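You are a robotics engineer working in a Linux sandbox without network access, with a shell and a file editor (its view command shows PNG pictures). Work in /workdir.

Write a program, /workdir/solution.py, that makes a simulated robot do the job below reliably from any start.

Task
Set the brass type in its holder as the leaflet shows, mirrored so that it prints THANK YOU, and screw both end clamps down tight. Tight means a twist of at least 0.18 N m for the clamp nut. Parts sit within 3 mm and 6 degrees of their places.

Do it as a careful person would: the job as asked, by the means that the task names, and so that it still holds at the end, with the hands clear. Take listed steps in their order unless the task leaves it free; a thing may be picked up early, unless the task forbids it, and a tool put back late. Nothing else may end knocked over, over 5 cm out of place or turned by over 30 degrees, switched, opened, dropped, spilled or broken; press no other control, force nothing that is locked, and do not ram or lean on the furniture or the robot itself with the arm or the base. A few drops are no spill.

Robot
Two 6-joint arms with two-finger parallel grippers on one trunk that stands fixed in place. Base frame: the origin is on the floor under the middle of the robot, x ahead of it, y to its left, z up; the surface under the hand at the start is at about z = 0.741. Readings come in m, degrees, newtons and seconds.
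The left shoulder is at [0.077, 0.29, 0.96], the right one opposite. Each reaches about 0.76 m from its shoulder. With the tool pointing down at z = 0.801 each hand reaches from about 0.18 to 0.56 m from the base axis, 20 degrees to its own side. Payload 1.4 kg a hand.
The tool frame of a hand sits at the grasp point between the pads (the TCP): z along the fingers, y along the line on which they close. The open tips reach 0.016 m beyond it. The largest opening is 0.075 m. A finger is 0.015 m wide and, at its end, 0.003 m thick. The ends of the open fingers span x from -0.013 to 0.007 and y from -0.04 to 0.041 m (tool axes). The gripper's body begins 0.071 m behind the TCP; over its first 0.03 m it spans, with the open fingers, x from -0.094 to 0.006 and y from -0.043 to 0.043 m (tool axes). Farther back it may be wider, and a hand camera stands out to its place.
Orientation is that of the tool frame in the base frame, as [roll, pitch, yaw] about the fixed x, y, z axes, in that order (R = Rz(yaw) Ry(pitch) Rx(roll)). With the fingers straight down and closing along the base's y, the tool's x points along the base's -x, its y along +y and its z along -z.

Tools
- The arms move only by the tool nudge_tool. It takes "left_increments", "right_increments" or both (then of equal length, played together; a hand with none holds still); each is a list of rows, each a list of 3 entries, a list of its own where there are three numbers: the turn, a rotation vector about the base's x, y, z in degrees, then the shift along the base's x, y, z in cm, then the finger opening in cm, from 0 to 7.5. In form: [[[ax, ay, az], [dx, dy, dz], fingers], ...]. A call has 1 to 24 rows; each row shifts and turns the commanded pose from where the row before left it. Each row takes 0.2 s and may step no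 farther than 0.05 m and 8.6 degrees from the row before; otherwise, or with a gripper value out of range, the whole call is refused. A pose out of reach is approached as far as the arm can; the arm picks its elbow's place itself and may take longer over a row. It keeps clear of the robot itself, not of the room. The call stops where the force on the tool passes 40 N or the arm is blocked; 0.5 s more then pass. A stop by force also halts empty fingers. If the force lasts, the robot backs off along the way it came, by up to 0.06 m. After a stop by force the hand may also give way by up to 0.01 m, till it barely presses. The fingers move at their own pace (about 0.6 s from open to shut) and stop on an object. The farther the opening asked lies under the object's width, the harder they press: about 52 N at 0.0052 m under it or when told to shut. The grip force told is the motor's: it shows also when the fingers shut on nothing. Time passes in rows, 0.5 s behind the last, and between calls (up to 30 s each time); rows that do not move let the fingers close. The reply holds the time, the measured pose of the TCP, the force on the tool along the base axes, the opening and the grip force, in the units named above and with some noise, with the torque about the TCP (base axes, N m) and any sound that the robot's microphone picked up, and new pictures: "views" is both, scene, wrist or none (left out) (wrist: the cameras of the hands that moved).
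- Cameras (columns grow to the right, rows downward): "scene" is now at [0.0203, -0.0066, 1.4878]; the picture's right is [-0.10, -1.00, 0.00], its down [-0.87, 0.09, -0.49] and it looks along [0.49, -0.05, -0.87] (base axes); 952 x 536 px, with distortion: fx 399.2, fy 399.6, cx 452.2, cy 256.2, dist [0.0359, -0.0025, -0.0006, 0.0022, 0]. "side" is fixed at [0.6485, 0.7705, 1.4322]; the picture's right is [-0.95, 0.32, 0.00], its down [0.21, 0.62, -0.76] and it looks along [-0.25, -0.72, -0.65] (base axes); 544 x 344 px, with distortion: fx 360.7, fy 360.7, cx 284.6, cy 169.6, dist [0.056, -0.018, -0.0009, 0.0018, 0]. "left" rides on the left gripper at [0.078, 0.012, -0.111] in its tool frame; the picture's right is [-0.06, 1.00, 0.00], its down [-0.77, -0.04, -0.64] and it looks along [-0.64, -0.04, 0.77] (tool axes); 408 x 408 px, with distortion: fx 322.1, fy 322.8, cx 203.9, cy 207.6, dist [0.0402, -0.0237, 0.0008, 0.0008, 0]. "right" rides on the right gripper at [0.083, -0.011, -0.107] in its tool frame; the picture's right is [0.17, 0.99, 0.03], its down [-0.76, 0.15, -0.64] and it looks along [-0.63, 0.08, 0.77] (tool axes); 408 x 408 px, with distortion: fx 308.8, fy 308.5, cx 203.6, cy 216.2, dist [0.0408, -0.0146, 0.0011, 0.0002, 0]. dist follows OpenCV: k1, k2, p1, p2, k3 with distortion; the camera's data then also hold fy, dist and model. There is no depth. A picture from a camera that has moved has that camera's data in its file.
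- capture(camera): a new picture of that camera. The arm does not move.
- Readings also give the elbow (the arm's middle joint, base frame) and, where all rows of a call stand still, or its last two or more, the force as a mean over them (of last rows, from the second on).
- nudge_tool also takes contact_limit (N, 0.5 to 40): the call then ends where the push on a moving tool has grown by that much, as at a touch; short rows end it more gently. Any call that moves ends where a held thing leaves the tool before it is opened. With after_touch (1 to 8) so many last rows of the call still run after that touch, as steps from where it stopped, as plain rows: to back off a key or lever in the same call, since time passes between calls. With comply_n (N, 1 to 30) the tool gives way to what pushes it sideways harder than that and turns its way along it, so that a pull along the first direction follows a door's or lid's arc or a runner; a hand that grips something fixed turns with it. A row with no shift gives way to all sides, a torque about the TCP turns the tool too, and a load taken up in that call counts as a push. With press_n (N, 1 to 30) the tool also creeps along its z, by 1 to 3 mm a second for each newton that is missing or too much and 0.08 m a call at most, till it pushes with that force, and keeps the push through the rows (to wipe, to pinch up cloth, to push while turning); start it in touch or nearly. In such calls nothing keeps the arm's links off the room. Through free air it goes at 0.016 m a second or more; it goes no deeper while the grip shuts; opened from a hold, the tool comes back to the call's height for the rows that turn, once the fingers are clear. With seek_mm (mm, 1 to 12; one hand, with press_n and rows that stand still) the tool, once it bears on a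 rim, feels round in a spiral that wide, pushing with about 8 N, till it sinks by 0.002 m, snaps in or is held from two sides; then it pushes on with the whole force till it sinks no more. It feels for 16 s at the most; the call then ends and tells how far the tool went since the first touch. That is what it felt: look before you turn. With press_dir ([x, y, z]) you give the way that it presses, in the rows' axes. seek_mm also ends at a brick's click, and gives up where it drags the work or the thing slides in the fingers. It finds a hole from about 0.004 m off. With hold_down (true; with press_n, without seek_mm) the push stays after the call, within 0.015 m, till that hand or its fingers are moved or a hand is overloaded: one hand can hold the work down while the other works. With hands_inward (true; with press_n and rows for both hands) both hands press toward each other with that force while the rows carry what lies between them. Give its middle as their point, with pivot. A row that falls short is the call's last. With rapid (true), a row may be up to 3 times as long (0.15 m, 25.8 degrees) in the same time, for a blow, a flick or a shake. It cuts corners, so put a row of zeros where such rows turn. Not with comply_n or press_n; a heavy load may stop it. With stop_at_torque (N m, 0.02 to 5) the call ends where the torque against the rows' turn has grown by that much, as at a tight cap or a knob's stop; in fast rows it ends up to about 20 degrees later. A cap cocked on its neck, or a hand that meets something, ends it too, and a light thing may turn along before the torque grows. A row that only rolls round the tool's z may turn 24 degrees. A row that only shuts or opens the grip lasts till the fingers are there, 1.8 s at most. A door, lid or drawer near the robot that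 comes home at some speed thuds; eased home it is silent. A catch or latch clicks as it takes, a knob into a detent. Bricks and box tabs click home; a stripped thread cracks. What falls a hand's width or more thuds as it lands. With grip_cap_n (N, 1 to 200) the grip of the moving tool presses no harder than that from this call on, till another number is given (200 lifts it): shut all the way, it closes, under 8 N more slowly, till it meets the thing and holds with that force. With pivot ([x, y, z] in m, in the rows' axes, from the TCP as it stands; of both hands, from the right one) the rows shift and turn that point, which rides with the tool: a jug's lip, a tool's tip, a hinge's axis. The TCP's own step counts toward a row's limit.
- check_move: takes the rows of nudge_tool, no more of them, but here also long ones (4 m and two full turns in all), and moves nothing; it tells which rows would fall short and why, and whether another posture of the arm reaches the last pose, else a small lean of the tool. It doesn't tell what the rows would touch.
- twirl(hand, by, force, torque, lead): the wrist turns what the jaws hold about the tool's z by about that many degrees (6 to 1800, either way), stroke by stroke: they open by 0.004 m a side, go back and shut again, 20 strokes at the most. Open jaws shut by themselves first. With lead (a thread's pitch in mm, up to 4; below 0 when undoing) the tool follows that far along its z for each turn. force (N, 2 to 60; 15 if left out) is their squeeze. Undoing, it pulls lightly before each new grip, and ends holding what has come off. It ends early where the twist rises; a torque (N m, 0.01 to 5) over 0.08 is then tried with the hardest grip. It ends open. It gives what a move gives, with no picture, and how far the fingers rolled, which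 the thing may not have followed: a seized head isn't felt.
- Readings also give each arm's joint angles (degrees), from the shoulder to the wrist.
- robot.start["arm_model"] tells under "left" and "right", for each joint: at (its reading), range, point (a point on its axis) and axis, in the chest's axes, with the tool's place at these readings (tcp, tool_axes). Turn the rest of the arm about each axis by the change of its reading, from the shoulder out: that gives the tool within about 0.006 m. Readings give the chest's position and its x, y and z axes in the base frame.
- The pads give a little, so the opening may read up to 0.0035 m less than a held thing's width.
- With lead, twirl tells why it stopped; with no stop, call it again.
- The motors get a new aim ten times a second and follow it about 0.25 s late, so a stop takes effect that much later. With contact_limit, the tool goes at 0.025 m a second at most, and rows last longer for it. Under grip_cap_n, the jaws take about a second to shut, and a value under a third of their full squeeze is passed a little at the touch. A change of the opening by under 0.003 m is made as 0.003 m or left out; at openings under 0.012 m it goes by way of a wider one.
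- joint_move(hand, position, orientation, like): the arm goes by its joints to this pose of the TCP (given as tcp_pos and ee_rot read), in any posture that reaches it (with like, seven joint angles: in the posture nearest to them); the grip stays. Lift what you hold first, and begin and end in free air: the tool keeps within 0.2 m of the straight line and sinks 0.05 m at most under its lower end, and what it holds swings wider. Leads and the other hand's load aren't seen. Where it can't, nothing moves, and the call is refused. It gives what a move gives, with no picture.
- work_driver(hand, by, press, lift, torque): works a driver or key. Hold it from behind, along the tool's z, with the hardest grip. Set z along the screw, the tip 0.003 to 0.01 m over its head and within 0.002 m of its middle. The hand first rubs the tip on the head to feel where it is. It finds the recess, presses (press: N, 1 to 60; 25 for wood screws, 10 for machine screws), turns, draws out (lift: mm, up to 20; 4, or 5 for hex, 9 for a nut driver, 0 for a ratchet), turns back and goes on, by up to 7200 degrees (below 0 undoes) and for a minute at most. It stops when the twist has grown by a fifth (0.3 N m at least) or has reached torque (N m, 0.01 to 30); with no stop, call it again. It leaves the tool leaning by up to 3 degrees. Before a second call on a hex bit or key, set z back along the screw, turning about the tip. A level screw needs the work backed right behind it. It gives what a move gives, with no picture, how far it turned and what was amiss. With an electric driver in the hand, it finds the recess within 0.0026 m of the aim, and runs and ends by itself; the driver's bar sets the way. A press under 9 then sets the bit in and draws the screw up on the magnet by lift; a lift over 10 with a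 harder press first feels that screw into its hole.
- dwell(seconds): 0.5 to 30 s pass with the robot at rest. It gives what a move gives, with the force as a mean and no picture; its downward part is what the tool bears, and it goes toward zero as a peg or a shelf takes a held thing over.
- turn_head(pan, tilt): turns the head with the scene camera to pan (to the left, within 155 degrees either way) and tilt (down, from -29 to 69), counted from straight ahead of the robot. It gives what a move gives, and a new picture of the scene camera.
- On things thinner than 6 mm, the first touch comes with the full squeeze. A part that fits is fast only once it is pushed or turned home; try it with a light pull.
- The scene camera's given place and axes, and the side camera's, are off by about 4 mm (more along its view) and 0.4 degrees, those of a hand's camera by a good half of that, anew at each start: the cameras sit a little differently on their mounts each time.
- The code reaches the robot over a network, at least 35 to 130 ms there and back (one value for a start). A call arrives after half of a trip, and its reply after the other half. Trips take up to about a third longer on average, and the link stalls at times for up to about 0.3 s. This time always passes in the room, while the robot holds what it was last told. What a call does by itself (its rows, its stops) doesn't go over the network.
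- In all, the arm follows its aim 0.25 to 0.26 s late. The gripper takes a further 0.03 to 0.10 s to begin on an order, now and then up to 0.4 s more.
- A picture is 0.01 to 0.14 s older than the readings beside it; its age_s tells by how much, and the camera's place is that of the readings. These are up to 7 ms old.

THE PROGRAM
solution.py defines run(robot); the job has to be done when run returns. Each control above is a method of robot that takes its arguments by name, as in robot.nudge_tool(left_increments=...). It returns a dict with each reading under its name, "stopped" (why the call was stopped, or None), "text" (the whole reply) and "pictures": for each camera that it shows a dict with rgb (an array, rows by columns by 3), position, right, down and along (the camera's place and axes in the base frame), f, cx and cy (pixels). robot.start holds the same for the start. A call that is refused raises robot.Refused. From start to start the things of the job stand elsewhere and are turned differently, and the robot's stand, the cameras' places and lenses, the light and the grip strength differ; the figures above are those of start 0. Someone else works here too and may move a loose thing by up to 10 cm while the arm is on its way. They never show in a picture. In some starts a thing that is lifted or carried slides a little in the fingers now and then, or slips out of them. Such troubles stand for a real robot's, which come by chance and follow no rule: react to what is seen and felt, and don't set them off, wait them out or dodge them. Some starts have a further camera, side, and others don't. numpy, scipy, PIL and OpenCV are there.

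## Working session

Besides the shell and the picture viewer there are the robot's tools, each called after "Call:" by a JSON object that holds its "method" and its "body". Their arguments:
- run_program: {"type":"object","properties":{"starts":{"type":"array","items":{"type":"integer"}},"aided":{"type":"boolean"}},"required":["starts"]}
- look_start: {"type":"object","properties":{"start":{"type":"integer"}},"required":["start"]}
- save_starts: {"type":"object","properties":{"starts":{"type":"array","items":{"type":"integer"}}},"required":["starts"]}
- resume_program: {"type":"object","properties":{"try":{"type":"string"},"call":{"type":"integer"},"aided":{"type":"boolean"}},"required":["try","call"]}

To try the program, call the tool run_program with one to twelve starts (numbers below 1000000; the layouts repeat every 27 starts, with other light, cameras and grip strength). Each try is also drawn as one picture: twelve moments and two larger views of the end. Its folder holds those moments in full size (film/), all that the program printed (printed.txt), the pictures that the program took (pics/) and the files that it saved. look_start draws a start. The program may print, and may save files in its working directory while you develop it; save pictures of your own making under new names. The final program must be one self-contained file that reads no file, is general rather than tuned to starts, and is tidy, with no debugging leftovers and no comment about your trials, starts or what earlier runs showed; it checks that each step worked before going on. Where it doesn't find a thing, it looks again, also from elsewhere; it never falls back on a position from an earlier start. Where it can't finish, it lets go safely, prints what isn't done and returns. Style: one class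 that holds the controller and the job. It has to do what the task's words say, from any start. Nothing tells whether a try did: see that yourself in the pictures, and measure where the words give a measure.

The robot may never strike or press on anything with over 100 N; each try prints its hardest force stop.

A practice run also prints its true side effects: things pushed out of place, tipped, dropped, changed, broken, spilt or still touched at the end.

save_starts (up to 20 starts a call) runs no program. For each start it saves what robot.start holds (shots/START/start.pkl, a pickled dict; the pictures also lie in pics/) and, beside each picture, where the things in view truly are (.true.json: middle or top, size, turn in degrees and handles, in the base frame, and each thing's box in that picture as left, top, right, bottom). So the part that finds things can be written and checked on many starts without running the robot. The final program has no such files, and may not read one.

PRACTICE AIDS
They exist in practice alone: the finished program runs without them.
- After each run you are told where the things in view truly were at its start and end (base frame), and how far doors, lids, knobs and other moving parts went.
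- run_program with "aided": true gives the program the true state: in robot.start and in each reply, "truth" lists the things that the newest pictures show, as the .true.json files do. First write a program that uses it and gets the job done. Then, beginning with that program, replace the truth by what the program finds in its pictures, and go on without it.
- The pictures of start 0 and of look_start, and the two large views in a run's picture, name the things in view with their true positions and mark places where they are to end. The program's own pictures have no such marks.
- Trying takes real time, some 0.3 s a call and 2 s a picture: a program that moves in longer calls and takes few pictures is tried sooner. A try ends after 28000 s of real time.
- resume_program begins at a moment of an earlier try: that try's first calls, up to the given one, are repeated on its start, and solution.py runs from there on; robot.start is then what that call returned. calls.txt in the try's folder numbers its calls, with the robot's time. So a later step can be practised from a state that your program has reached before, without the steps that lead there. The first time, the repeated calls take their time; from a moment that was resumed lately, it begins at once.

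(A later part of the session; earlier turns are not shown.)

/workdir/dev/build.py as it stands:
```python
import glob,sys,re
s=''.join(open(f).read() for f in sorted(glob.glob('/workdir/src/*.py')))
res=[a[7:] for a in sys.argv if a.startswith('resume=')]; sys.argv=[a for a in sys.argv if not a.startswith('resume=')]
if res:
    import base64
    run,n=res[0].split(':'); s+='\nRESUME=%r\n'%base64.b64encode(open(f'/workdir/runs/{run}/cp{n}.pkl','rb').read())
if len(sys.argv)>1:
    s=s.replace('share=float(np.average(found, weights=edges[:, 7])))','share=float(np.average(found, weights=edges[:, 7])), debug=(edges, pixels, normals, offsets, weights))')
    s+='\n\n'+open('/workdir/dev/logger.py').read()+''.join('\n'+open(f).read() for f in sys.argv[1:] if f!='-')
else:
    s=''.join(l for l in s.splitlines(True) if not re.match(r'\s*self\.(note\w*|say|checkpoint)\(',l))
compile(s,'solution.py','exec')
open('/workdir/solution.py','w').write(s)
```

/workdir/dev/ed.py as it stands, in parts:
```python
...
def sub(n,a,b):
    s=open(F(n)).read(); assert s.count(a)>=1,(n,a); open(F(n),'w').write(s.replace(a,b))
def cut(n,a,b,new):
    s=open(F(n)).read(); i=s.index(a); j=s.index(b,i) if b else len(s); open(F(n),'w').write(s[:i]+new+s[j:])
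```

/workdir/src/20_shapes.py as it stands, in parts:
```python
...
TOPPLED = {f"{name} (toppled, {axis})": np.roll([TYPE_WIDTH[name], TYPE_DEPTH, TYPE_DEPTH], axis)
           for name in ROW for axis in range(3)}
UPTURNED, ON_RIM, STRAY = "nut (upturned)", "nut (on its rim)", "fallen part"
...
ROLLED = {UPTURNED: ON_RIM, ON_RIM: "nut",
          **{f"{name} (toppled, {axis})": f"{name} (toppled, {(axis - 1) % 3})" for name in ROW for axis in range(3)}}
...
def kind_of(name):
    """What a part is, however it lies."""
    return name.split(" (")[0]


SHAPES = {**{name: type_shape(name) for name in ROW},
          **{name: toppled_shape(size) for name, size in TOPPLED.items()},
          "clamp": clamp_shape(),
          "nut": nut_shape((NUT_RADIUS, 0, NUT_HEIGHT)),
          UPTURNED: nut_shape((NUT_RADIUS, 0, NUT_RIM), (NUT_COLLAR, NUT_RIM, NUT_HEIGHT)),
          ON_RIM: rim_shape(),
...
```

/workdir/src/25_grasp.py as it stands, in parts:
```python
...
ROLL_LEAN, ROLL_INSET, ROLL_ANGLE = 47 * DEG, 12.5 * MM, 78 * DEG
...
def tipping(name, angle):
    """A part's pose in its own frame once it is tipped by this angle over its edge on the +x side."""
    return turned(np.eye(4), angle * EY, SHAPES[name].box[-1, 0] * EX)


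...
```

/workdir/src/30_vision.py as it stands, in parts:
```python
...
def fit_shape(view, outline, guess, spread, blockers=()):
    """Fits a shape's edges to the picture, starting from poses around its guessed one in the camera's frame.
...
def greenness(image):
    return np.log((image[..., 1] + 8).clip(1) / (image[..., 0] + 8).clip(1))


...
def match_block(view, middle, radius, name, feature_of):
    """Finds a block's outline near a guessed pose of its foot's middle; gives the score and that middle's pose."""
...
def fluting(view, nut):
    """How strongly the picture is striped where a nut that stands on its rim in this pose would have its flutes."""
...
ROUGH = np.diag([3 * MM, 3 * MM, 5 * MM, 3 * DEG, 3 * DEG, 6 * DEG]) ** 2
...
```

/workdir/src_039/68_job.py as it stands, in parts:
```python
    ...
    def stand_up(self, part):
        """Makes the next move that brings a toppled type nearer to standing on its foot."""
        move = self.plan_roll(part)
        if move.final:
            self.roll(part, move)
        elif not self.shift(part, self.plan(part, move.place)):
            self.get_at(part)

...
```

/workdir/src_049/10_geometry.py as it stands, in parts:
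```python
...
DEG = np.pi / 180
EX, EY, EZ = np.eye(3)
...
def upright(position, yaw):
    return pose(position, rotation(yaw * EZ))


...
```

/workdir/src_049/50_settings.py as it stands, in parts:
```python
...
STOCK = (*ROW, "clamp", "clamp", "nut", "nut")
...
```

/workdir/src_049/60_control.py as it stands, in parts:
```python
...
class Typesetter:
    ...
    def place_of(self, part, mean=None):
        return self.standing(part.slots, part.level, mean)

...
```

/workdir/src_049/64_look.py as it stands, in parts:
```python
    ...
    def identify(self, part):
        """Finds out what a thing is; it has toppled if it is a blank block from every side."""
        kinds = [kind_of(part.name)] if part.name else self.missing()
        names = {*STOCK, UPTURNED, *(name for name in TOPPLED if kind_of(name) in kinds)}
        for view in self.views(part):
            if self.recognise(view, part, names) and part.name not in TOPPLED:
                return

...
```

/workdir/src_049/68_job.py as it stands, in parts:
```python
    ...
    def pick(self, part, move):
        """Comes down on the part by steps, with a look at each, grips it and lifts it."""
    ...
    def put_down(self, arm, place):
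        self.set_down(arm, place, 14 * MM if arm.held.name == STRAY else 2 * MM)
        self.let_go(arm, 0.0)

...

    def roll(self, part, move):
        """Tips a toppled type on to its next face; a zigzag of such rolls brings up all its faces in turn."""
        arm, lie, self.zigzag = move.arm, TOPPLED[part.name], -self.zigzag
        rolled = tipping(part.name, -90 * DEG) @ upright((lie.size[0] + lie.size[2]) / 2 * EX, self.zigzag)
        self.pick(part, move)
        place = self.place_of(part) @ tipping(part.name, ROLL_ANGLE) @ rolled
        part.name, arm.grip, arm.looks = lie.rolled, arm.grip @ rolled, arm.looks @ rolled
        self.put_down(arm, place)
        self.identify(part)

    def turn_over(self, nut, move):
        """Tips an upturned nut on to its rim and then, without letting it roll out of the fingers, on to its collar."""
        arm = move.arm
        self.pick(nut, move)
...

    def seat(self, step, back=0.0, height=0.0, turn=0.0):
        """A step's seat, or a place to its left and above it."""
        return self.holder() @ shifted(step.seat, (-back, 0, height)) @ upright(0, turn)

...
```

```bash
cd /workdir && sed -n 295,490p src/68_job*
```

```text
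                place, spots = self.tool(arm) @ arm.grip, self.stages(arm.held)
                if not spots:
                    raise Setback(f"there is no free spot for the {arm.held.name}")
                spot = min(spots, key=lambda spot: np.linalg.norm(spot - place[:3, 3]))
                self.put_down(arm, upright(spot, yaw_of(place)))
            elif arm.opening == 0:
                self.forget(arm.held)
                self.open_up(arm)

    def shift(self, part, move):
        """Makes a planned move to another spot of the bench; False if there is none."""
        if move:
            self.pick(part, move)
            self.put_down(move.arm, move.place)
        return bool(move)

    def set_aside(self, part):
        """Moves a part to a free spot near the robot; False if it cannot be gripped where it is."""
        seats = {step.name: self.seat(step) for step in self.steps}
        return self.shift(part, self.plan(part, seats[kind_of(part.name)], at_once=False))

    def clear_round(self, part, radius):
        """Takes the nearest of a part's neighbours away; False if none within the radius can be moved."""
        others = {np.linalg.norm(self.middle_of(other) - self.middle_of(part)): other for other in self.loose()}
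        return any(self.set_aside(others[distance]) for distance in sorted(others) if 0 < distance < radius)

    def get_at(self, part):
        """Makes room round a part that cannot be gripped, or pushes it to a better place."""
        if self.clear_round(part, 0.05):
            return
        move = self.plan_sweep(part)
        if move:
            self.sweep(part, move)
        elif not self.clear_round(part, 0.2):
            self.forget(part)
            raise Setback(f"there is no way to grip the {part.name}")

    def rescue(self):
        """Takes a part that has fallen where it cannot be recognised to a free spot; False if none is seen.

        A nut or a clamp may be standing on edge, so it is put down aslant and falls flat.
        """
        self.parts = [part for part in self.parts if part.name]
        first, bench = self.first_view, self.chart(self.look_with_head(self.first_view.direction))
        eye, earlier = first.pose[:3, 3], bench_map(first, first.camera(self.belief.mean), bench.points[0, 0, 2])
        for point, level in itertools.product(loose_things(bench, changes(bench, earlier)), LEDGES):
            self.say("RESCUE", point * 1e3, level * 1e3)
            depth = (self.bench() + level + 7 * MM - eye[2]) / (point - eye)[2]
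            part = self.add_part(STRAY, eye + depth * (point - eye), level)
            self.forget(part)
            move = self.plan(part, self.place_of(part), at_once=False)
            if move:
                self.pick(part, move)
                tilt = 0 if set(self.missing()) & set(ROW) else 35 * DEG
                axis = rotation(move.heading * EZ) @ (EX if move.arm.width < 14 * MM else EY)
                self.put_down(move.arm, move.place @ pose(0, rotation(tilt * axis)))
                return True
        return False

    def take_stock(self):
        """Looks for the parts that are missing."""
        if self.missing():
            self.survey()
        if self.missing() and self.rescue():
            self.survey()

    def gather(self):
        """Brings one of the far parts nearer; True if none is left."""
        self.take_stock()
        part = min((part for part in self.loose() if self.remoteness(self.middle_of(part)) > FAR),
                   key=lambda part: self.remoteness(self.middle_of(part)), default=None)
        if part and not self.set_aside(part):
            self.get_at(part)
        return part is None

    def stand_up(self, part):
        """Makes the next move that brings a part that has fallen over nearer to standing on its foot."""
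        move = self.plan_roll(part)
        if move.final:
            (self.turn_over if part.name == UPTURNED else self.roll)(part, move)
        elif not self.shift(part, self.plan(part, move.place)):
            self.get_at(part)

    def fetch(self, step, parts):
        """Takes the handiest of the parts to the step's seat, or a move nearer to that."""
        moves = [(part, self.plan(part, self.seat(step))) for part in parts]
        part, move = min(moves, key=lambda pair: pair[1].effort if pair[1] else np.inf)
        if move and move.final:
            self.pick(part, move)
            {"nut": self.start_nut, "clamp": self.set_clamp}.get(step.name, self.set_type)(step, move)
        elif not self.shift(part, move):
            self.get_at(part)

    def candidates(self, step):
        """The loose parts that suit a step, or else those that have fallen over."""
        return ([part for part in self.loose() if part.name == step.name]
                or [part for part in self.loose() if part.name not in STOCK])

    def stays(self, step):
        """Looks whether the part of a finished step is still in its seat."""
        part = step.part
        self.relocate(part.slots, self.place_of(part), 1.5 * MM, 3 * DEG)
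        return any(self.track(view, part) and self.sits(step, part, 3 * MM) for view in self.views(part))

    def review(self):
        """Takes back the last steps as far as a mishap has put their types out of their seats."""
        for step in reversed([step for step in self.steps if step.done]):
            if step.name not in ROW or self.stays(step):
                break
            self.say("UNDONE", step.name)
            part, step.part, step.done = step.part, None, False
            self.inspect(part)
        self.shaken = False

    def advance(self):
        """Makes the next move of the first step that is left; True once that step is done."""
        self.take_stock()
        if self.shaken:
            self.review()
            return False
        step = next(step for step in self.steps if not step.done)
        if step.part is None:
            parts = self.candidates(step)
            if not parts:
                raise Setback(f"the {step.name} was not found")
            if parts[0].name == step.name:
                self.fetch(step, parts)
            else:
                self.stand_up(parts[0])
        if step.part and step.name == "nut":
            self.tighten(step)
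        step.done = step.part is not None
        return step.done

    def persist(self, action):
        """Repeats an action, beginning anew after each setback, till it tells that it is done."""
        setbacks = Counter()
        for _ in range(MOST_MOVES):
            self.checkpoint(action.__name__ + " " + "".join([step.name for step in self.steps if not step.done][:1]))
            try:
                self.free_hands()
                if action():
                    return True
            except (Setback, self.robot.Refused) as setback:
                self.say("SETBACK", setback)
                print(f"Setback: {setback}")
                self.shaken = True
                setbacks[str(setback)] += 1
                if setbacks[str(setback)] == MOST_REPEATS:
                    break
        return False

    def prepare(self):
        if self.room is None:
            self.find_holder()
        for arm in self.arms:
            self.calibrate(arm)
        return True

    def proofread(self):
        """Looks the finished row over; a step whose part has left its seat no longer counts as done."""
        for step in self.steps:
            step.done = self.stays(step)
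        return True

    def stand_back(self):
        for arm in self.arms:
            self.park(arm)
        return True

    def abandon(self):
        """With no way left to tidy up, sets down what is held right below the hand and lifts the hands clear."""
        for arm in self.arms:
            with suppress(Setback, self.robot.Refused):
                if arm.held:
                    place = self.tool(arm) @ arm.grip
                    self.touch_down(arm, shifted(place, (self.bench() - place[2, 3]) * EZ))
                    self.open_up(arm)
                self.glide(arm, self.raised(self.tool(arm)))

    def work(self):
        if self.persist(self.prepare):
            self.persist(self.gather)
            for _ in range(2 * len(self.steps)):
                if not self.persist(self.advance):
                    break
                if self.steps[-1].done:
                    self.persist(self.proofread)
                    break
        if not self.persist(self.stand_back):
            self.abandon()
        undone = [step.name for step in self.steps if not step.done]
        print("Not done: " + ", ".join(undone) if undone else "The type is set and both clamps are tight.")
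```

```bash
cd /workdir && sed -n 150,265p src/30_vision; cat dev/x_nut.py; cat dev/t_rim2.py; cat dev/ed.py
```

```text
class G(Logged):
    def onrim(s):
        nut=[p for p in s.loose() if p.name=='nut'][0]
        move=s.plan_roll(nut); arm=move.arm
        if not move.final:
            s.shift(nut,s.plan(nut,move.place)); return False
        s.pick(nut,move)
        place=s.place_of(nut)@upright(0,move.heading)
        s.set_down(arm,place@tipping('nut',85*DEG)@upright(0,-move.heading)); s.open_up(arm)
        s.glide(arm,s.raised(s.tool(arm))); s.forget(nut); return True
    def mend(s):
        s.take_stock()
        s.say('STOCK',[(p.name,s.place_of(p)[:2,3]*1e3) for p in s.parts if p.name and 'nut' in p.name],s.missing(),[(t['centre'],t['tilt']) for t in s.truth if tname(t)=='nut'])
        if s.missing(): raise Setback('missing')
        odd=[p for p in s.loose() if p.name not in STOCK]
        if odd: s.stand_up(odd[0])
        return not odd
    def work(s):
        s.persist(s.prepare); s.take_stock()
        for k in range(3):
            s.persist(s.onrim); s.say('ONRIM',[(t['centre'],t['tilt']) for t in s.log[-1]['r']['truth'] if tname(t)=='nut']); print(s.persist(s.mend))
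        s.persist(s.stand_back); s.look_with_head((0,58))
JOB=G
from core import *
import collections
np.set_printoptions(precision=1,suppress=True)
V=pickle.load(open('/tmp/rimviews.pkl','rb')); seen=collections.Counter(); ims=[]; neg=collections.defaultdict(list)
for v in V:
    key=(v['run'],tuple(np.round(v['mid'][:2,3]/0.03))); seen[key]+=1
    if seen[key]>3: continue
    w=make_view(pic(v['p'])); w.blockers=hand_solids(v['mount'],v['width']); mid=inverse(v['cam'])@v['mid']; t=v['t']
    score,place=match_block(w,mid,16*MM,ON_RIM,lambda i:-greenness(i))
    fits=[fit_shape(w,SHAPES[ON_RIM],place@upright(0,a),ROUGH) for a in (0,np.pi)]
    kind=(tname(t),round(t['tilt']/90)) if t else None
    if kind==('nut',1):
        print(v['run'],v['n'],round(score,2),[(round(f.share,2),round(fluting(w,f.pose),2),round(yaw_of(v['cam']@f.pose)/DEG),((v['cam']@f.pose)[:2,3]-t['centre'][:2])*1e3) for f in fits],t['yaw'],t['tilt'])
        f=max(fits,key=lambda f:f.share); f.count=hasattr(f,'debug'); ims.append(draw(w,[f],4,np.r_[project(w,apply(place,12*MM*EZ)),40],160))
    else: neg[kind].append((round(score,2),round(max(f.share for f in fits),2),round(max(fluting(w,f.pose) for f in fits),2))[::-1])
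for k in neg: print(k,sorted(neg[k])[::-1][:4])
ims+=[ims[0]*0]*(-len(ims)%9)
cv2.imwrite('/tmp/m.png',np.vstack([np.hstack(ims[i:i+9]) for i in range(0,len(ims),9)]))
import glob
def F(n): return glob.glob(f'/workdir/src/{n}_*')[0]
def sub(n,a,b):
    s=open(F(n)).read(); assert s.count(a)>=1,(n,a); open(F(n),'w').write(s.replace(a,b))
def cut(n,a,b,new):
    s=open(F(n)).read(); i=s.index(a); j=s.index(b,i) if b else len(s); open(F(n),'w').write(s[:i]+new+s[j:])sed: can't read src/30_vision: No such file or directory
```

```bash
cd /workdir && cat src/66_plan src/35_bench
```

```text
cat: src/66_plan: No such file or directory
cat: src/35_bench: No such file or directory
```

```bash
cd /workdir && sed -n 130,265p src/30_vision*
```

```text
    mean, level = slide(feature, mask) / count, slide(valid, template * mask) / count
    variance = np.maximum(slide(feature ** 2, mask) / count - mean ** 2, 0)
    contrast = np.maximum(slide(valid, template ** 2 * mask) / count - level ** 2, 1e-3)
    score = (slide(feature, template * mask) / count - mean * level) / np.sqrt((variance + 1e-3) * contrast)
    return score * np.clip(count / mask.sum() / 0.85, 0, 1)


def paint(rings, yaw, half, step):
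    """Outlines, turned by yaw and filled, on the same grid as a flattened picture."""
    size, fine = 2 * round(half / step) + 1, 4
    canvas = np.zeros((size * fine, size * fine), np.uint8)
    turn = rotation(yaw * EZ)[:2, :2]
    cv2.fillPoly(canvas, [np.round(16 * ((np.asarray(r) @ turn.T / step + size / 2) * fine - 0.5)).astype(np.int32)
                          for r in rings], 255, shift=4)
    return cv2.resize(canvas, (size, size), interpolation=cv2.INTER_AREA).astype(np.float32) / 255


def peak(scores, grid):
    """The best of a template's scores and the place on the grid that its middle has there."""
    border = (len(grid) - len(scores)) // 2
    return float(scores.max()), grid[border:, border:][np.unravel_index(scores.argmax(), scores.shape)]


def best_match(feature, valid, grid, templates):
    """The score and the pose on the grid of the best of the (yaw, template, mask) triples."""
    score, place, yaw = max(((*peak(correlate(feature, valid, template, mask), grid), yaw)
                             for yaw, template, mask in templates), key=lambda match: match[0])
    return score, upright(place, yaw)


def greenness(image):
    return np.log((image[..., 1] + 8).clip(1) / (image[..., 0] + 8).clip(1))


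def match_type(view, foot, radius, names, yaws=np.arange(36) * 10 * DEG):
    """Scores each letter near a guessed foot pose in the camera's frame; gives name: (score, pose)."""
    step, half = 0.8 * MM, 14.4 * MM
    image, valid, grid = flatten(view, foot @ pose(TYPE_HEIGHT * EZ), radius + half, step)
    feature = np.sqrt(image[..., :2].mean(2).clip(0) / 255) * 4
    result = {}
    for name in names:
        rings = [MM * np.array(ring) for ring in GLYPHS[name]]
        wide, deep = TYPE_WIDTH[name] / 2 - 0.3 * MM, TYPE_DEPTH / 2 - 0.8 * MM
        templates = ((yaw, cv2.GaussianBlur(paint(rings, yaw, half, step), None, 0.7),
                      paint([rectangle(-wide, wide, -deep, deep)], yaw, half, step)) for yaw in yaws)
        score, place = best_match(feature, valid, grid, templates)
        result[name] = (score, foot @ place)
    return result


def match_nut(view, foot, radius):
    """Finds a disc without the bench's tint that has a dark hole in its middle; gives the score and its pose."""
    step, half = 0.8 * MM, 17.6 * MM
    image, valid, grid = flatten(view, foot @ pose(NUT_HEIGHT * EZ), radius + half, step)
    hole, face, body, margin = (paint([arc(0, 0, r)], 0, half, step) for r in (NUT_HOLE, 8 * MM, NUT_RADIUS, 16.5 * MM))
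    score, place = peak((correlate(-greenness(image), valid, body, margin)
                         + correlate(-np.log(image.mean(2).clip(0) + 15), valid, hole, face)) / 2, grid)
    return score, foot @ pose(place)


def darkness(image):
    return -np.log(image[..., 1].clip(0) + 15) - 1.5 * greenness(image).clip(0)


def brassiness(image):
    return np.log((image[..., 0] + 8).clip(1) / (image[..., 2] + 8).clip(1)).clip(None, 0.8)


def match_block(view, middle, radius, name, feature_of):
    """Finds a block's outline near a guessed pose of its foot's middle; gives the score and that middle's pose."""
    x, y, height = np.ptp(SHAPES[name].box, axis=0) / [2, 2, 1]
    hull = SHAPES[name].edges[:, :3] if name == ON_RIM else corners((-x, x), (-y, y), (0, height))
    step, half, top = 1.2 * MM, max(x, y) + 14.4 * MM, middle @ pose(height * EZ)
    image, valid, grid = flatten(view, top, radius + half, step)
    eye, templates = inverse(top)[:3, 3], []
    for yaw in np.arange(30) * 6 * DEG:
        points = apply(inverse(top) @ middle @ upright(0, yaw), hull)
        shadow = (eye + (points - eye) * eye[2] / (eye[2] - points[:, 2:]))[:, :2]
        body = paint([shadow[ConvexHull(shadow).vertices]], 0, half, step)
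        templates.append((yaw, body, cv2.dilate(body, np.ones((9, 9), np.uint8))))
    score, place = best_match(feature_of(image), valid, grid, templates)
    return score, middle @ place


def hole_contrast(view, clamp):
    """How much darker than its rim the picture is where a clamp of this pose would have its hole."""
    image, valid, grid = flatten(view, clamp @ pose(CLAMP_HEIGHT * EZ), 8 * MM, 0.5 * MM)
    radius = np.linalg.norm(grid, axis=2)
    hole, rim = valid & (radius < 2.8 * MM), valid & (radius > 4.8 * MM) & (radius < 7.5 * MM)
    if hole.sum() < 30 or rim.sum() < 60:
        return None
    return float(np.log((np.median(image[rim]) + 6) / (image[hole].mean() + 6)))


def fluting(view, nut):
    """How strongly the picture is striped where a nut that stands on its rim in this pose would have its flutes."""
    _, y, z = inverse(nut)[:3, 3]
    angles = np.arctan2(y, z) + np.linspace(-50, 50, 60) * DEG
    rim = NUT_RADIUS * np.c_[0 * angles, np.sin(angles), 1 + np.cos(angles)]
    points = rim + np.linspace(-4, 1, 6)[:, None, None] * MM * EX
    shade = np.log(sample(view.image, project(view, apply(nut, points))).mean(2).clip(0) + 15)
    ripple = shade - gaussian_filter1d(shade, 4, axis=1, mode="nearest")
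    return float(np.median(np.abs(ripple.mean(0)) - ripple.std(0)))


ROUGH = np.diag([3 * MM, 3 * MM, 5 * MM, 3 * DEG, 3 * DEG, 6 * DEG]) ** 2


def suggestions(view, middle, radius, names):
    """Likely parts near a guessed pose of a middle in the camera's frame, as (score, name, pose)."""
    found = []
    letters = match_type(view, middle, radius, [name for name in names if name in ROW])
    ranking = sorted(letters, key=lambda name: -letters[name][0])
    scores = [letters[name][0] for name in ranking] + [0, 0]
    if scores[0] > 0.75 and scores[0] - scores[1] > 0.05:
        name = ranking[0]
        found += [(scores[0] + 0.1, name, letters[name][1] @ upright(0, turn))
                  for turn in HEADINGS[:12 if name == "O" else 1]]
    if "nut" in map(kind_of, names):
        score, place = match_nut(view, middle, radius)
        plain, collared = (fit_shape(view, SHAPES[name], place, ROUGH).share for name in ("nut", UPTURNED))
        if collared > max(0.72, plain - 0.15):
            found.append((score, UPTURNED, place))
        elif score > 0.82:
            found.append((score, "nut", place))
    if "clamp" in names:
        score, place = match_block(view, middle, radius + 8 * MM, "clamp", darkness)
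        ways = [place @ upright(0, turn) @ pose(-CLAMP_MIDDLE * EX) for turn in (0, np.pi)]
        holes = [hole_contrast(view, fit_shape(view, SHAPES["clamp"], way, ROUGH).pose) for way in ways]
        if None not in holes and abs(holes[0] - holes[1]) > 0.08:
            found.append((score, "clamp", ways[int(np.argmax(holes))]))
    for name in TOPPLED.keys() & names:
        score, place = match_block(view, middle, radius, name, brassiness)
        if score > 0.8:
            found.append((score - 0.12, name, place))
    return [entry for entry in found if entry[0] > 0.65]
```

```bash
cd /workdir && cat src/66_plan* src/35_bench*; sed -n 280,296p src/68_job*
```

```text
    # ------------------------------------------------------------ planning

    def effort(self, arm, tool, lean):
        """How awkward a pose of the tool is for the arm; endless if it cannot get there and up again."""
        joints = self.joints_for(arm, tool)
        spare = freedom(arm.chain, joints)
        if spare < 3 * DEG or freedom(arm.chain, self.joints_for(arm, self.raised(tool))) < 2 * DEG \
                or self.headroom(arm, tool, joints) < 6 * MM:
            return np.inf
        return (((lean - 15 * DEG) / (15 * DEG)) ** 2 + (max(62 * DEG - joints[2], 0) / (11 * DEG)) ** 2
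                + (max(10 * DEG - spare, 0) / (4 * DEG)) ** 2)

    def elbowroom(self, tool, hand, plan):
        """The distance from the points of a hand to the things of a ground plan; none if they near the bench."""
        points, floor = apply(tool, hand), self.bench()
        height = points[:, 2].min() - floor
        return min(gap_to(plan, points[points[:, 2] < floor + 50 * MM]), height + 3 * MM) if height > 2 * MM else 0.0

    def efforts(self, part, place, headings, offsets, margin):
        """The effort of each grasp of a part in this place, by arm, heading, lean and offset."""
        table, plan = np.full((len(self.arms), len(HEADINGS), len(LEANS), len(offsets)), np.inf), self.obstacles(part)
        plan = plan[np.linalg.norm(plan[:, :2] - place[:2, 3], axis=1) < 0.22 + plan[:, 2]]
        grasps = itertools.product(enumerate(self.arms), np.flatnonzero(headings), enumerate(LEANS))
        for (a, arm), h, (l, lean) in grasps:
            shut, wide = span(part.name, HEADINGS[h]), opening_for(part.name, HEADINGS[h])
            hand = hand_skin(arm.mount, *np.arange(shut, wide + MM, LEEWAY))
            for o, offset in enumerate(offsets):
                tool = place @ grasp_pose(part.name, HEADINGS[h], lean, offset)
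                effort = self.effort(arm, tool, lean) if o == 0 or lean > 45 * DEG else effort
                room = self.elbowroom(tool, hand, plan) if effort < np.inf else 0.0
                if room > margin:
                    table[a, h, l, o] = effort + abs(offset) / (8 * MM) + 1.5 * np.exp((margin - room) / (1.5 * MM))
        return table

    def stages(self, part):
        """Free spots of the bench where a part can be put down to be taken anew."""
        plan, margin = self.obstacles(part), (58 if part.name == "clamp" else 42) * MM
        spots = corners(np.arange(0.28, 0.5, 0.02), np.arange(-0.4, 0.41, 0.02), (self.bench(),))
        spots = spots[[gap_to(plan, spot[None]) > margin for spot in spots]]
        return [spots[np.linalg.norm(spots[:, :2] - stage, axis=1).argmin()] for stage in STAGES] if len(spots) else []

    def takings(self, part, place):
        """The effort of each grasp that takes a part from this place; the fingers may square it as they close.

        A heading at which the fingers have twice failed there is not tried again.
        """
        skew = np.abs([heading - squared(part.name, heading) for heading in HEADINGS])
        narrow = np.array([span(part.name, heading) < 52 * MM for heading in HEADINGS])
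        fumbles = sum(np.abs(wrap(HEADINGS + yaw_of(place) - yaw_of(grasp), np.pi)) < 8 * DEG
                      for grasp in self.fumbles if np.linalg.norm((grasp - place)[:2, 3]) < 30 * MM)
        table = self.efforts(part, place, narrow & (skew < 31 * DEG) & (fumbles < 2), offsets_for(part.name), 2.5 * MM)
        return 0.4 * table + (skew[:, None, None] / (12 * DEG)) ** 2

    def plan(self, part, goal, at_once=True):
        """The part's next move: to the goal or, if no grasp suits both places, to a spot from which one does."""
        square = np.round([squared(part.name, heading) / HEADINGS[1] for heading in HEADINGS]).astype(int)
        across = (np.abs(np.sin(HEADINGS)) < 0.01) | (part.name in ROUND)
        taking = self.takings(part, self.place_of(part))
        setting = self.efforts(part, goal, across, offsets_for(part.name), 1.2 * MM)
        sweeps = clockwise_room(setting)
        if part.name == "nut":
            setting += (150 * DEG / (sweeps + DEG)) ** 2
        alike = range(0, 24, 1 if part.name in ROUND else 12 if part.name in REVERSIBLE else 24)

        def option(table, place, turn, onward, final):
            total = taking + table[:, (square + turn) % 24]
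            a, h, l, o = np.unravel_index(total.argmin(), total.shape)
            return Record(effort=total.min() + onward, arm=self.arms[a], heading=HEADINGS[h], lean=LEANS[l],
                          offset=OFFSETS[o], place=place @ upright(0, HEADINGS[turn]), turn=HEADINGS[turn], final=final,
                          sweep=sweeps[a, (square[h] + turn) % 24, l, o])

        options = [option(setting, goal, turn, 0, True) for turn in alike if at_once]
        if min((choice.effort for choice in options), default=np.inf) > setting.min() + 2.5:
            for spot in self.stages(part):
                table = 0.4 * self.efforts(part, pose(spot), HEADINGS >= 0, OFFSETS[:1], 5 * MM)
                for turn in range(24):
                    onward = min((np.roll(table, twin - turn, 1) + setting).min() for twin in alike)
                    options.append(option(table, pose(spot), turn, 2.5 + min(onward, 50), False))
        best = min(options, key=lambda choice: choice.effort, default=None)
        return best if best and best.effort < np.inf else None

    def plan_sweep(self, part):
        """A push with the shut fingers' flank, which reaches farther than a grasp, to where a part can be taken."""
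        place, middle, plan, options = self.place_of(part), self.middle_of(part), self.obstacles(part), []
        body = apply(place, SHAPES[part.name].box)
        for arm, side, angle, bank in itertools.product(self.arms, (-1, 1), np.arange(40, 121, 10) * DEG, SWEEP_BANKS):
            heading = polar_of(arm.chain, pose(middle))[0] - side * angle
            touch, hand = sweep_pose(body, heading, side * bank), hand_skin(arm.mount, 0)
            way, effort = touch[:3, 0], 0
            for length in np.arange(-10, 81, 10) * MM:
                tool = shifted(touch, length * way)
                effort = max(effort, self.effort(arm, tool, bank))
                if effort == np.inf or self.elbowroom(tool, hand, plan) < 5 * MM \
                        or length > 0 and gap_to(plan, body + length * way) < min(gap_to(plan, body) - MM, 15 * MM):
                    break
                if length > 15 * MM:
                    options.append(Record(arm=arm, start=shifted(touch, -10 * MM * way), end=tool, shift=length * way,
                                          gain=self.remoteness(middle) - self.remoteness(middle + length * way),
                                          effort=effort))
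        options.sort(key=lambda option: -option.effort)
        easiest = {tuple(np.round(option.shift / (15 * MM))): option for option in options}.values()
        for option in easiest:
            option.onward = self.takings(part, shifted(place, option.shift)).min()
        return min((option for option in easiest if option.onward < np.inf or option.gain > 12 * MM),
                   key=lambda option: (option.onward, -option.gain), default=None)

    def plan_roll(self, part):
        """A grasp and a place, its own if possible, with room to tip a part over."""
        offset, own = SHAPES[part.name].box[-1, 0] - ROLL_INSET, self.place_of(part)
        grasp, plan, options = grasp_pose(part.name, 0, ROLL_LEAN, offset), self.obstacles(part), []
        places = [(own, heading) for heading in HEADINGS[:None if part.name in ROUND else 1]]
        places += [(upright(spot, yaw), 0) for spot in self.stages(part) for yaw in HEADINGS]
        for arm, (place, heading) in itertools.product(self.arms, places):
            tools = [place @ upright(0, heading) @ tipping(part.name, angle) @ grasp for angle in (0, ROLL_ANGLE)]
            hand = hand_skin(arm.mount, opening_for(part.name, 0))
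            room = min(gap_to(plan, apply(tool, hand)) for tool in tools)
            effort = sum(self.effort(arm, tool, 0) for tool in tools) + 3 * (place is not own) + 10 * MM / max(room, MM)
            if room > 3 * MM and effort < np.inf:
                options.append(Record(effort=effort, arm=arm, heading=heading, lean=ROLL_LEAN, offset=offset,
                                      place=place, final=place is own))
        if not options:
            raise Setback(f"there is no room to roll the {part.name}")
        return min(options, key=lambda option: option.effort)

    def plan_strokes(self, step):
        """The grasp of a nut on its stud from which it can be turned farthest in one stroke."""
        efforts = self.efforts(step.part, self.seat(step), HEADINGS >= 0, OFFSETS[:1], 1.5 * MM)
        sweeps = clockwise_room(np.where(efforts < 25, efforts, np.inf))
        if not sweeps.any():
            raise Setback("there is no room to turn the nut")
        a, h, l, o = np.unravel_index((sweeps - 0.3 * np.abs(LEANS - 15 * DEG)[:, None]).argmax(), sweeps.shape)
        return Record(arm=self.arms[a], heading=HEADINGS[h], lean=LEANS[l], sweep=sweeps[a, h, l, o])


# ---------------------------------------------------------------- the bench as the head camera sees it

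SLACK = np.diag(np.repeat([1.5 * MM, 0.5 * DEG], 3) ** 2)
MAP_STEP, MAP_HALF, MAP_MIDDLE = 2 * MM, (0.36, 0.66), 0.54 * EX


def bench_map(view, camera, height):
    """The picture laid on a level plane, with how unlike the bench each cell looks (0 to 1)."""
    plane = pose(MAP_MIDDLE + height * EZ)
    image, valid, grid = flatten(view, inverse(camera) @ plane, MAP_HALF, MAP_STEP)
    tint = greenness(image)
    usual = np.median(tint[valid & (tint > 0.5 * np.percentile(tint[valid], 85))])
    return Record(image=image, points=apply(plane, grid), odd=np.where(valid, np.clip(1.7 - 2 * tint / usual, 0, 1), 1))


def map_cells(points):
    """The rows and columns of a bench map under the points."""
    cells = np.round((points[..., :2] - MAP_MIDDLE[:2] + MAP_HALF) / MAP_STEP).astype(int)
    cells = np.clip(cells, 0, np.round(2 * np.array(MAP_HALF) / MAP_STEP).astype(int))
    return cells[..., 1], cells[..., 0]


def disc(radius):
    size = 2 * round(radius / MAP_STEP) + 1
    return cv2.getStructuringElement(cv2.MORPH_ELLIPSE, (size, size))


def silhouette(bench, eye, points):
    """The cells of the map that the convex hull of the points covers, seen from the eye."""
    level = bench.points[0, 0, 2]
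    rows, columns = map_cells(eye + (points - eye) * (eye[2] - level) / (eye[2] - points[:, 2:]))
    cover = np.zeros(bench.odd.shape, np.uint8)
    cv2.fillConvexPoly(cover, cv2.convexHull(np.c_[columns, rows].astype(np.int32)), 1)
    return cover


def guess_holder(bench):
    """The pose of a plate that lies on the bench behind a red stripe, or None."""
    red = (greenness(bench.image) < -0.5) & (bench.image[..., 0] > 1.6 * bench.image[..., 2])
    count, labels = cv2.connectedComponents(red.astype(np.uint8))
    inside = corners(np.linspace(-1, 1, 24) * (PLATE_END - 6 * MM), np.array([-1, 0, 1]) * (PLATE_SIDE - 7 * MM), (0,))
    outside = corners(np.linspace(-1, 1, 24) * PLATE_END, np.array([-1, 1]) * (PLATE_SIDE + 16 * MM), (0,))
    best, found = 0.55, None
    for stripe in (bench.points[labels == label] for label in range(1, count)):
        if not 30 < len(stripe) < 250:
            continue
        along = np.linalg.eigh(np.cov(stripe[:, :2].T))[1][:, 1]
        for yaw in np.arctan2(along[1], along[0]) + np.r_[-3:4, 177:184] * DEG:
            guess = upright(stripe.mean(0), yaw) @ pose((PLATE_SIDE + STRIPE_INSIDE) / 2 * EY)
            score = np.subtract(*(bench.odd[map_cells(apply(guess, part))].mean() for part in (inside, outside)))
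            if score > best:
                best, found = score, guess
    return found


def fit_holder(view, guess, spread, blockers):
    """Fits the holder's edges; from a rough guess, first its plate alone."""
    if np.trace(spread[:3, :3]) > (4 * MM) ** 2:
        for _ in range(2):
            rough = fit_shape(view, PLATE, guess, spread + SLACK, blockers)
            guess = rough.pose
        spread = np.linalg.inv(np.linalg.inv(spread + SLACK) + blunted(rough, 1.5 * MM, 1.5 * DEG))
    return fit_shape(view, HOLDER, guess, 2 * spread + SLACK, blockers)


def tall_things(bench, covered):
    """The cells that big things cover, such as the leaflet and the proof card, beyond the bench's near side."""
    clear = cv2.morphologyEx((bench.odd < 0.5).astype(np.uint8) | covered, cv2.MORPH_OPEN, disc(4 * MM))
    _, labels, sizes, _ = cv2.connectedComponentsWithStats(clear)
    other = (labels != 1 + sizes[1:, cv2.CC_STAT_AREA].argmax()).astype(np.uint8)
    big = cv2.dilate(cv2.morphologyEx(other, cv2.MORPH_OPEN, disc(26 * MM)), disc(12 * MM)) & other
    smooth = cv2.morphologyEx(big, cv2.MORPH_OPEN, np.ones_like(disc(16 * MM)))
    return big, smooth & (np.cumsum(1 - other, axis=1) > 20)


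def changes(bench, earlier):
    """The cells of the holder and of the once bare bench where something lies that an earlier map does not show."""
    now, then = (np.log(cv2.GaussianBlur(each.image, None, 1).clip(0) + 8) for each in (bench, earlier))
    changed = np.ptp(now - then, axis=2) + 0.3 * np.abs(now - then).mean(2) > 0.25
    return cv2.dilate(changed.astype(np.uint8), disc(2 * MM)) * bench.odd * ((earlier.odd < 0.5) | bench.holder)


def loose_things(bench, evidence):
    """Places where something of a part's size shows that neither the known parts nor the big things account for."""
    evidence = np.where(cv2.dilate(bench.parts | bench.big, disc(3 * MM)), 0, evidence).astype(np.float32)
    evidence = cv2.morphologyEx(evidence, cv2.MORPH_OPEN, disc(4 * MM))
    density = cv2.GaussianBlur(evidence, None, 6 * MM / MAP_STEP)
    crowding, places = cv2.GaussianBlur(bench.big.astype(np.float32), None, 14 * MM / MAP_STEP), []
    while density.max() > 0.35:
        cell = np.unravel_index(density.argmax(), density.shape)
        x, y, _ = bench.points[cell]
        if crowding[cell] < 0.2 and x > 0.2 and abs(y) < 0.6 and np.hypot(x - 0.06, abs(y) - 0.3) < 0.75:
            places.append(bench.points[cell])
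        density[np.linalg.norm(bench.points - bench.points[cell], axis=2) < 27 * MM] = 0
    return places
                return
            if count % 3 == 1:
                self.see_holder(self.look(arm))
            self.follow(arm, [grasping(turn) for turn in np.linspace(-move.sweep, 0, 30)[1:]])
        raise Setback("the nut did not get tight")

    # ------------------------------------------------------------ the job

    def loose(self):
        return [part for part in self.lying() if part.name and all(part is not step.part for step in self.steps)]

    def free_hands(self):
        """Puts down what a hand still holds and opens its fingers."""
        for arm in self.arms:
            if arm.held and arm.width > 8 * MM:
                place, spots = self.tool(arm) @ arm.grip, self.stages(arm.held)
                if not spots:
```

```bash
cd /workdir/dev && cat > /tmp/e.py <<'EOF'
from ed import *
cut(68,"    def roll(self, part, move):","    def seat(self, step",'''    def roll(self, part, move):
        """Tips a part on to its next face; a zigzag of such rolls brings up all the faces of a type in turn."""
        arm, size, self.zigzag = move.arm, np.ptp(SHAPES[part.name].box, axis=0), -self.zigzag
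        landed = upright((size[0] + size[2]) / 2 * EX, self.zigzag * (part.name in TOPPLED))
        rolled, leaning = (upright(0, move.heading) @ tipping(part.name, angle - 90 * DEG) @ landed
                           for angle in (0, ROLL_ANGLE))
        self.pick(part, move)
        place = self.place_of(part) @ leaning
        part.name, arm.grip, arm.looks = ROLLED[part.name], arm.grip @ rolled, arm.looks @ rolled
        self.put_down(arm, place)
        self.identify(part)

''')
sub(30,'''    if "clamp" in names:
        score, place = match_block(view, middle, radius + 8''','''    if ON_RIM in names:
        _, place = match_block(view, middle, radius, ON_RIM, lambda image: -greenness(image))
        fit = max((fit_shape(view, SHAPES[ON_RIM], place @ upright(0, turn), ROUGH) for turn in (0, np.pi)),
                  key=lambda fit: fit.share)
        if fit.share > 0.74 and fluting(view, fit.pose) > 0.05:
            found.append((fit.share, ON_RIM, fit.pose))
    if "clamp" in names:
        score, place = match_block(view, middle, radius + 8''')
sub(64,"names = {*STOCK, UPTURNED, *(name for name in TOPPLED if kind_of(name) in kinds)}","names = {*STOCK, *(name for name in ROLLED if kind_of(name) in kinds)}")
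EOF
python3 /tmp/e.py 2>&1 || PYTHONPATH=. python3 /tmp/e.py; cd .. && grep -n "turn_over\|TOPPLED\|UPTURNED" src/* | cut -c1-170; cat src/60_control* src/50_settings*
```

```text
Traceback (most recent call last):
  File "/tmp/e.py", line 1, in <module>
    from ed import *
ModuleNotFoundError: No module named 'ed'
src/20_shapes.py:9:TOPPLED = {f"{name} (toppled, {axis})": np.roll([TYPE_WIDTH[name], TYPE_DEPTH, TYPE_DEPTH], axis)
src/20_shapes.py:11:UPTURNED, ON_RIM, STRAY = "nut (upturned)", "nut (on its rim)", "fallen part"
src/20_shapes.py:13:ROLLED = {UPTURNED: ON_RIM, ON_RIM: "nut",
src/20_shapes.py:15:ROUND = ("nut", UPTURNED, STRAY)
src/20_shapes.py:165:          **{name: toppled_shape(size) for name, size in TOPPLED.items()},
src/20_shapes.py:168:          UPTURNED: nut_shape((NUT_RADIUS, 0, NUT_RIM), (NUT_COLLAR, NUT_RIM, NUT_HEIGHT)),
src/25_grasp.py:13:PLANS = {**{name: [(0, 0, *SHAPES[name].box[-1, :2], 0, SHAPES[name].box[-1, 2])] for name in (*ROW, *TOPPLED, ON_RIM)},
src/30_vision.py:250:        plain, collared = (fit_shape(view, SHAPES[name], place, ROUGH).share for name in ("nut", UPTURNED))
src/30_vision.py:252:            found.append((score, UPTURNED, place))
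src/30_vision.py:267:    for name in TOPPLED.keys() & names:
src/64_look.py:102:        if name in TOPPLED and part.name in TOPPLED and self.track(view, part):
src/64_look.py:177:            if self.recognise(view, part, names) and part.name not in TOPPLED:
src/68_job.py:20:        if misfit > (16 * MM if part.name == STRAY else 8 * MM if part.name in TOPPLED else 2 * MM):
src/68_job.py:115:        landed = upright((size[0] + size[2]) / 2 * EX, self.zigzag * (part.name in TOPPLED))
src/68_job.py:356:            (self.turn_over if part.name == UPTURNED else self.roll)(part, move)


# ---------------------------------------------------------------- the controller and the job

class Setback(Exception):
    """A step that did not work."""


class Typesetter:
    """Moves both arms, keeps the estimate of the bench up to date and does the job step by step."""

    def __init__(self, robot):
        self.robot = robot
        self.belief = Record(mean=np.zeros(0), spread=np.zeros((0, 0)))
        self.arms = [self.make_arm(hand, side) for hand, side in (("left", 1), ("right", -1))]
        self.bench_slot = add_unknowns(self.belief, [0.741], [10 * MM])
        self.head_slots = add_unknowns(self.belief, np.zeros(6), np.r_[3 * MM, 3 * MM, 5 * MM, np.full(3, 0.3 * DEG)])
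        self.holder_slots = add_unknowns(self.belief, np.zeros(4), np.ones(4))
        self.parts, self.steps, self.fumbles, self.shaken, self.zigzag = [], leaflet(), [], False, 90 * DEG
        self.first_view = self.room = None
        self.take_readings(robot.start)

    def make_arm(self, hand, side):
        start = self.robot.start
        chain = make_chain(start["arm_model"][hand], pose(start["chest position"], np.transpose(start["chest axes"])))
        arm = Record(hand=hand, side=side, chain=chain, slots=add_unknowns(self.belief, 0 * ARM_SIGMA, ARM_SIGMA),
                     joints=chain.zero, command=chain.zero, lag=FRICTION_LAG.copy(), opening=FULL_OPENING, passed=(),
                     mount=None, mount_spread=MOUNT_SPREAD, parked=False, adrift=True, held=None, grip=None, looks=None)
        for swing, reach in ((-40, 0.42), (0, 0.35)):
            joints = solve_joints(chain, polar_pose(chain, side * swing * DEG, reach, 0.8))
            assimilate(self.belief, lambda mean: true_pose(chain, mean[arm.slots], joints), arm.slots,
                       forward(chain, joints), np.diag([1, 1, 1, 0, 0, 0]) / (7 * MM) ** 2)
        return arm

    # ------------------------------------------------------------ readings and estimates

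    def call(self, control, **arguments):
        reply = getattr(self.robot, control)(**arguments)
        self.take_readings(reply)
        return reply

    def take_readings(self, reply):
        for arm in self.arms:
            if arm.hand + "_tcp_pos" not in reply:
                continue
            arm.reading = pose(reply[arm.hand + "_tcp_pos"],
                               Rotation.from_euler("xyz", reply[arm.hand + "_ee_rot"], degrees=True).as_matrix())
            coarse = np.array(reply[arm.hand + "_joint angles"])[MOVING_JOINTS] * DEG
            motors = solve_joints(arm.chain, arm.reading)
            if motors is None or np.abs(motors - coarse).max() > 0.4 * DEG:
                motors = coarse
            joints = arm.joints
            for passed in (motors,) if reply.get("stopped") else (*arm.passed, motors):
                joints = np.clip(joints, passed - BACKLASH, passed + BACKLASH)
            moved = (np.abs(joints - arm.joints) - 0.15 * DEG).clip(0)
            kept = np.exp(-moved / (4 * DEG) - moved.sum() / (60 * DEG))
            fade_unknowns(self.belief, arm.slots[PLAY], kept, PLAY_SIZE)
            arm.joints, arm.passed = joints, ()
            arm.width, arm.twist = reply[arm.hand + "_width"], reply[arm.hand + "_wrist_torque"][2]
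            if reply.get("stopped"):
                arm.command, arm.adrift = motors, True

    def tool(self, arm, mean=None):
        return true_pose(arm.chain, (self.belief.mean if mean is None else mean)[arm.slots], arm.joints)

    def joints_for(self, arm, tool):
        return readings_for(arm.chain, self.belief.mean[arm.slots], tool)

    def bench(self, mean=None):
        return (self.belief.mean if mean is None else mean)[self.bench_slot[0]]

    def standing(self, slots, level, mean=None):
        x, y, rise, yaw = (self.belief.mean if mean is None else mean)[slots]
        return upright((x, y, self.bench(mean) + level + rise), yaw)

    def relocate(self, slots, place, shift, turn, rise=0.0):
        """Begins a thing's estimate anew from this place, with so much doubt."""
        reset_unknowns(self.belief, slots, [*place[:2, 3], 0, yaw_of(place)], [shift, shift, rise, turn])

    def add_part(self, name, point, level=0.0):
        self.parts.append(Record(name=name, level=level, slots=add_unknowns(self.belief, [*point[:2], 0, 0], [0] * 4)))
        return self.parts[-1]

    def forget(self, part):
        self.parts = [other for other in self.parts if other is not part]

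    def holder(self, mean=None):
        return self.standing(self.holder_slots, PLATE_THICKNESS, mean)

    def place_of(self, part, mean=None):
        return self.standing(part.slots, part.level, mean)

    def middle_of(self, part):
        return apply(self.place_of(part), (*PLANS[part.name][0][:2], 0))

    def remoteness(self, point):
        return min(polar_of(arm.chain, pose(point))[1] for arm in self.arms)

    def lying(self):
        return [part for part in self.parts if all(part is not arm.held for arm in self.arms)]

    def obstacles(self, but=None):
        return np.vstack([ground_plan("holder", self.holder())]
                         + [ground_plan(part.name, self.place_of(part)) for part in self.lying() if part is not but])


# ---------------------------------------------------------------- settings

FULL_OPENING, PAD_GIVE = 75 * MM, 1 * MM
MOST_ROWS = 24
# A step is given up after so many moves, or once the same setback has come so many times.
MOST_MOVES, MOST_REPEATS = 120, 8
TRAVEL_HEIGHT = 85 * MM
# How far each joint's command must lead it while it turns up and while it turns down.
FRICTION_LAG = np.array([[0.44, 0.55, 0.2, 0.25, 0.35, 0.3], [-0.44, -0.9, -0.3, -0.2, -0.4, -0.3]]) * DEG
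MOUNT_SPREAD = np.diag([2 * MM, 2 * MM, 3 * MM, 0.12 * DEG, 0.12 * DEG, 0.12 * DEG]) ** 2
HEAD_DIRECTIONS = ((0, 58), (18, 52), (-18, 52), (0, 68))
# From where a hand looks at the holder: the distance along it, the height and the heading in degrees.
CALIBRATION_VIEWS = ((0.06, 0.15, 0), (0.1, 0.12, 60), (0, 0.1, -50), (0.08, 0.09, -70), (0.1, 0.13, 20))
THREAD_LENGTH, THREAD_LEAD = 5.5 * MM, 1 * MM / (2 * np.pi)
SNUG_TORQUE = 0.16
# A nut is tight once so many small turns in a row have each taken more than this twist.
TIGHT = ((2, 0.33), (7, 0.22))
STOCK = (*ROW, "clamp", "clamp", "nut", "nut")
# Farther than this from both arms, the hand's camera comes so low in a grasp that the set row would be in its way.
FAR = 0.625
STRETCHED = 40 * DEG
CARD_SLOPE, STAND_FRONT = 0.52, 0.172
# The levels above the bench on which a fallen part may lie.
LEDGES = (0, PLATE_THICKNESS + BEVEL, PLATE_THICKNESS + RAIL_HEIGHT, PLATE_THICKNESS + BEVEL + TYPE_HEIGHT)
# How far to the left of its seat a part comes down, at first and after each time that it has landed on something.
TYPE_RETRIES = np.array([0.3, 0.3, 1, 2, 3, 3, 3, 3, 3, 3]) * MM
CLAMP_RETRIES = np.array([0, 0, 1.2, -1.2, 0, 2.4, -2.4, 0, 1.2, -1.2]) * MM
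STAGES = ((0.33, 0), (0.39, 0.2), (0.39, -0.2))
# How far a part may shift and turn in the fingers unnoticed, in the tool's axes.
GRIP_SIGMA = np.array([1.2 * MM, 0.15 * MM, 1.2 * MM, 0.4 * DEG, 3 * DEG, 0.4 * DEG])


def leaflet():
    """The steps in their order.

    Each names the part, its seat on the holder, the height of the rim that it must pass and how far to the left
    it keeps while it passes its neighbour's top.
    """
    def step(name, seat, rim, way_in=0.0):
        return Record(name=name, seat=seat, rim=rim, way_in=way_in, part=None, turned=0.0, done=False)

    def fastening(side, way_in):
        seat, rim = upright((side * STUD_PLACE, 0, BEVEL), 0 if side > 0 else np.pi), STUD_HEIGHT - BEVEL
        return [step("clamp", seat, rim, way_in), step("nut", shifted(seat, CLAMP_HEIGHT * EZ), THREAD_LENGTH)]

    steps, edge = fastening(1, 0), STUD_PLACE - CLAMP_NOSE
    gap = (2 * edge - sum(TYPE_WIDTH.values())) / (len(ROW) + 1)
    for name in ROW:
        edge -= TYPE_WIDTH[name] + gap
        steps.append(step(name, pose((edge + TYPE_WIDTH[name] / 2, 0, BEVEL)), RAIL_HEIGHT - BEVEL, 3.5 * MM))
    return steps + fastening(-1, 2 * MM)
```

```bash
cd /workdir/dev && python3 - <<'EOF'
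from ed import *
sub(68,"(self.turn_over if part.name == UPTURNED else self.roll)(part, move)","self.roll(part, move)")
EOF
cd .. && python3 dev/build.py dev/x_nut.py && python3 -c "import solution" && awk 'length>120{print FILENAME": "FNR}' src/* | grep -v "^$" | head
```

```text
src/64_look.py: 97
src/68_job.py: 29
src/68_job.py: 98
```

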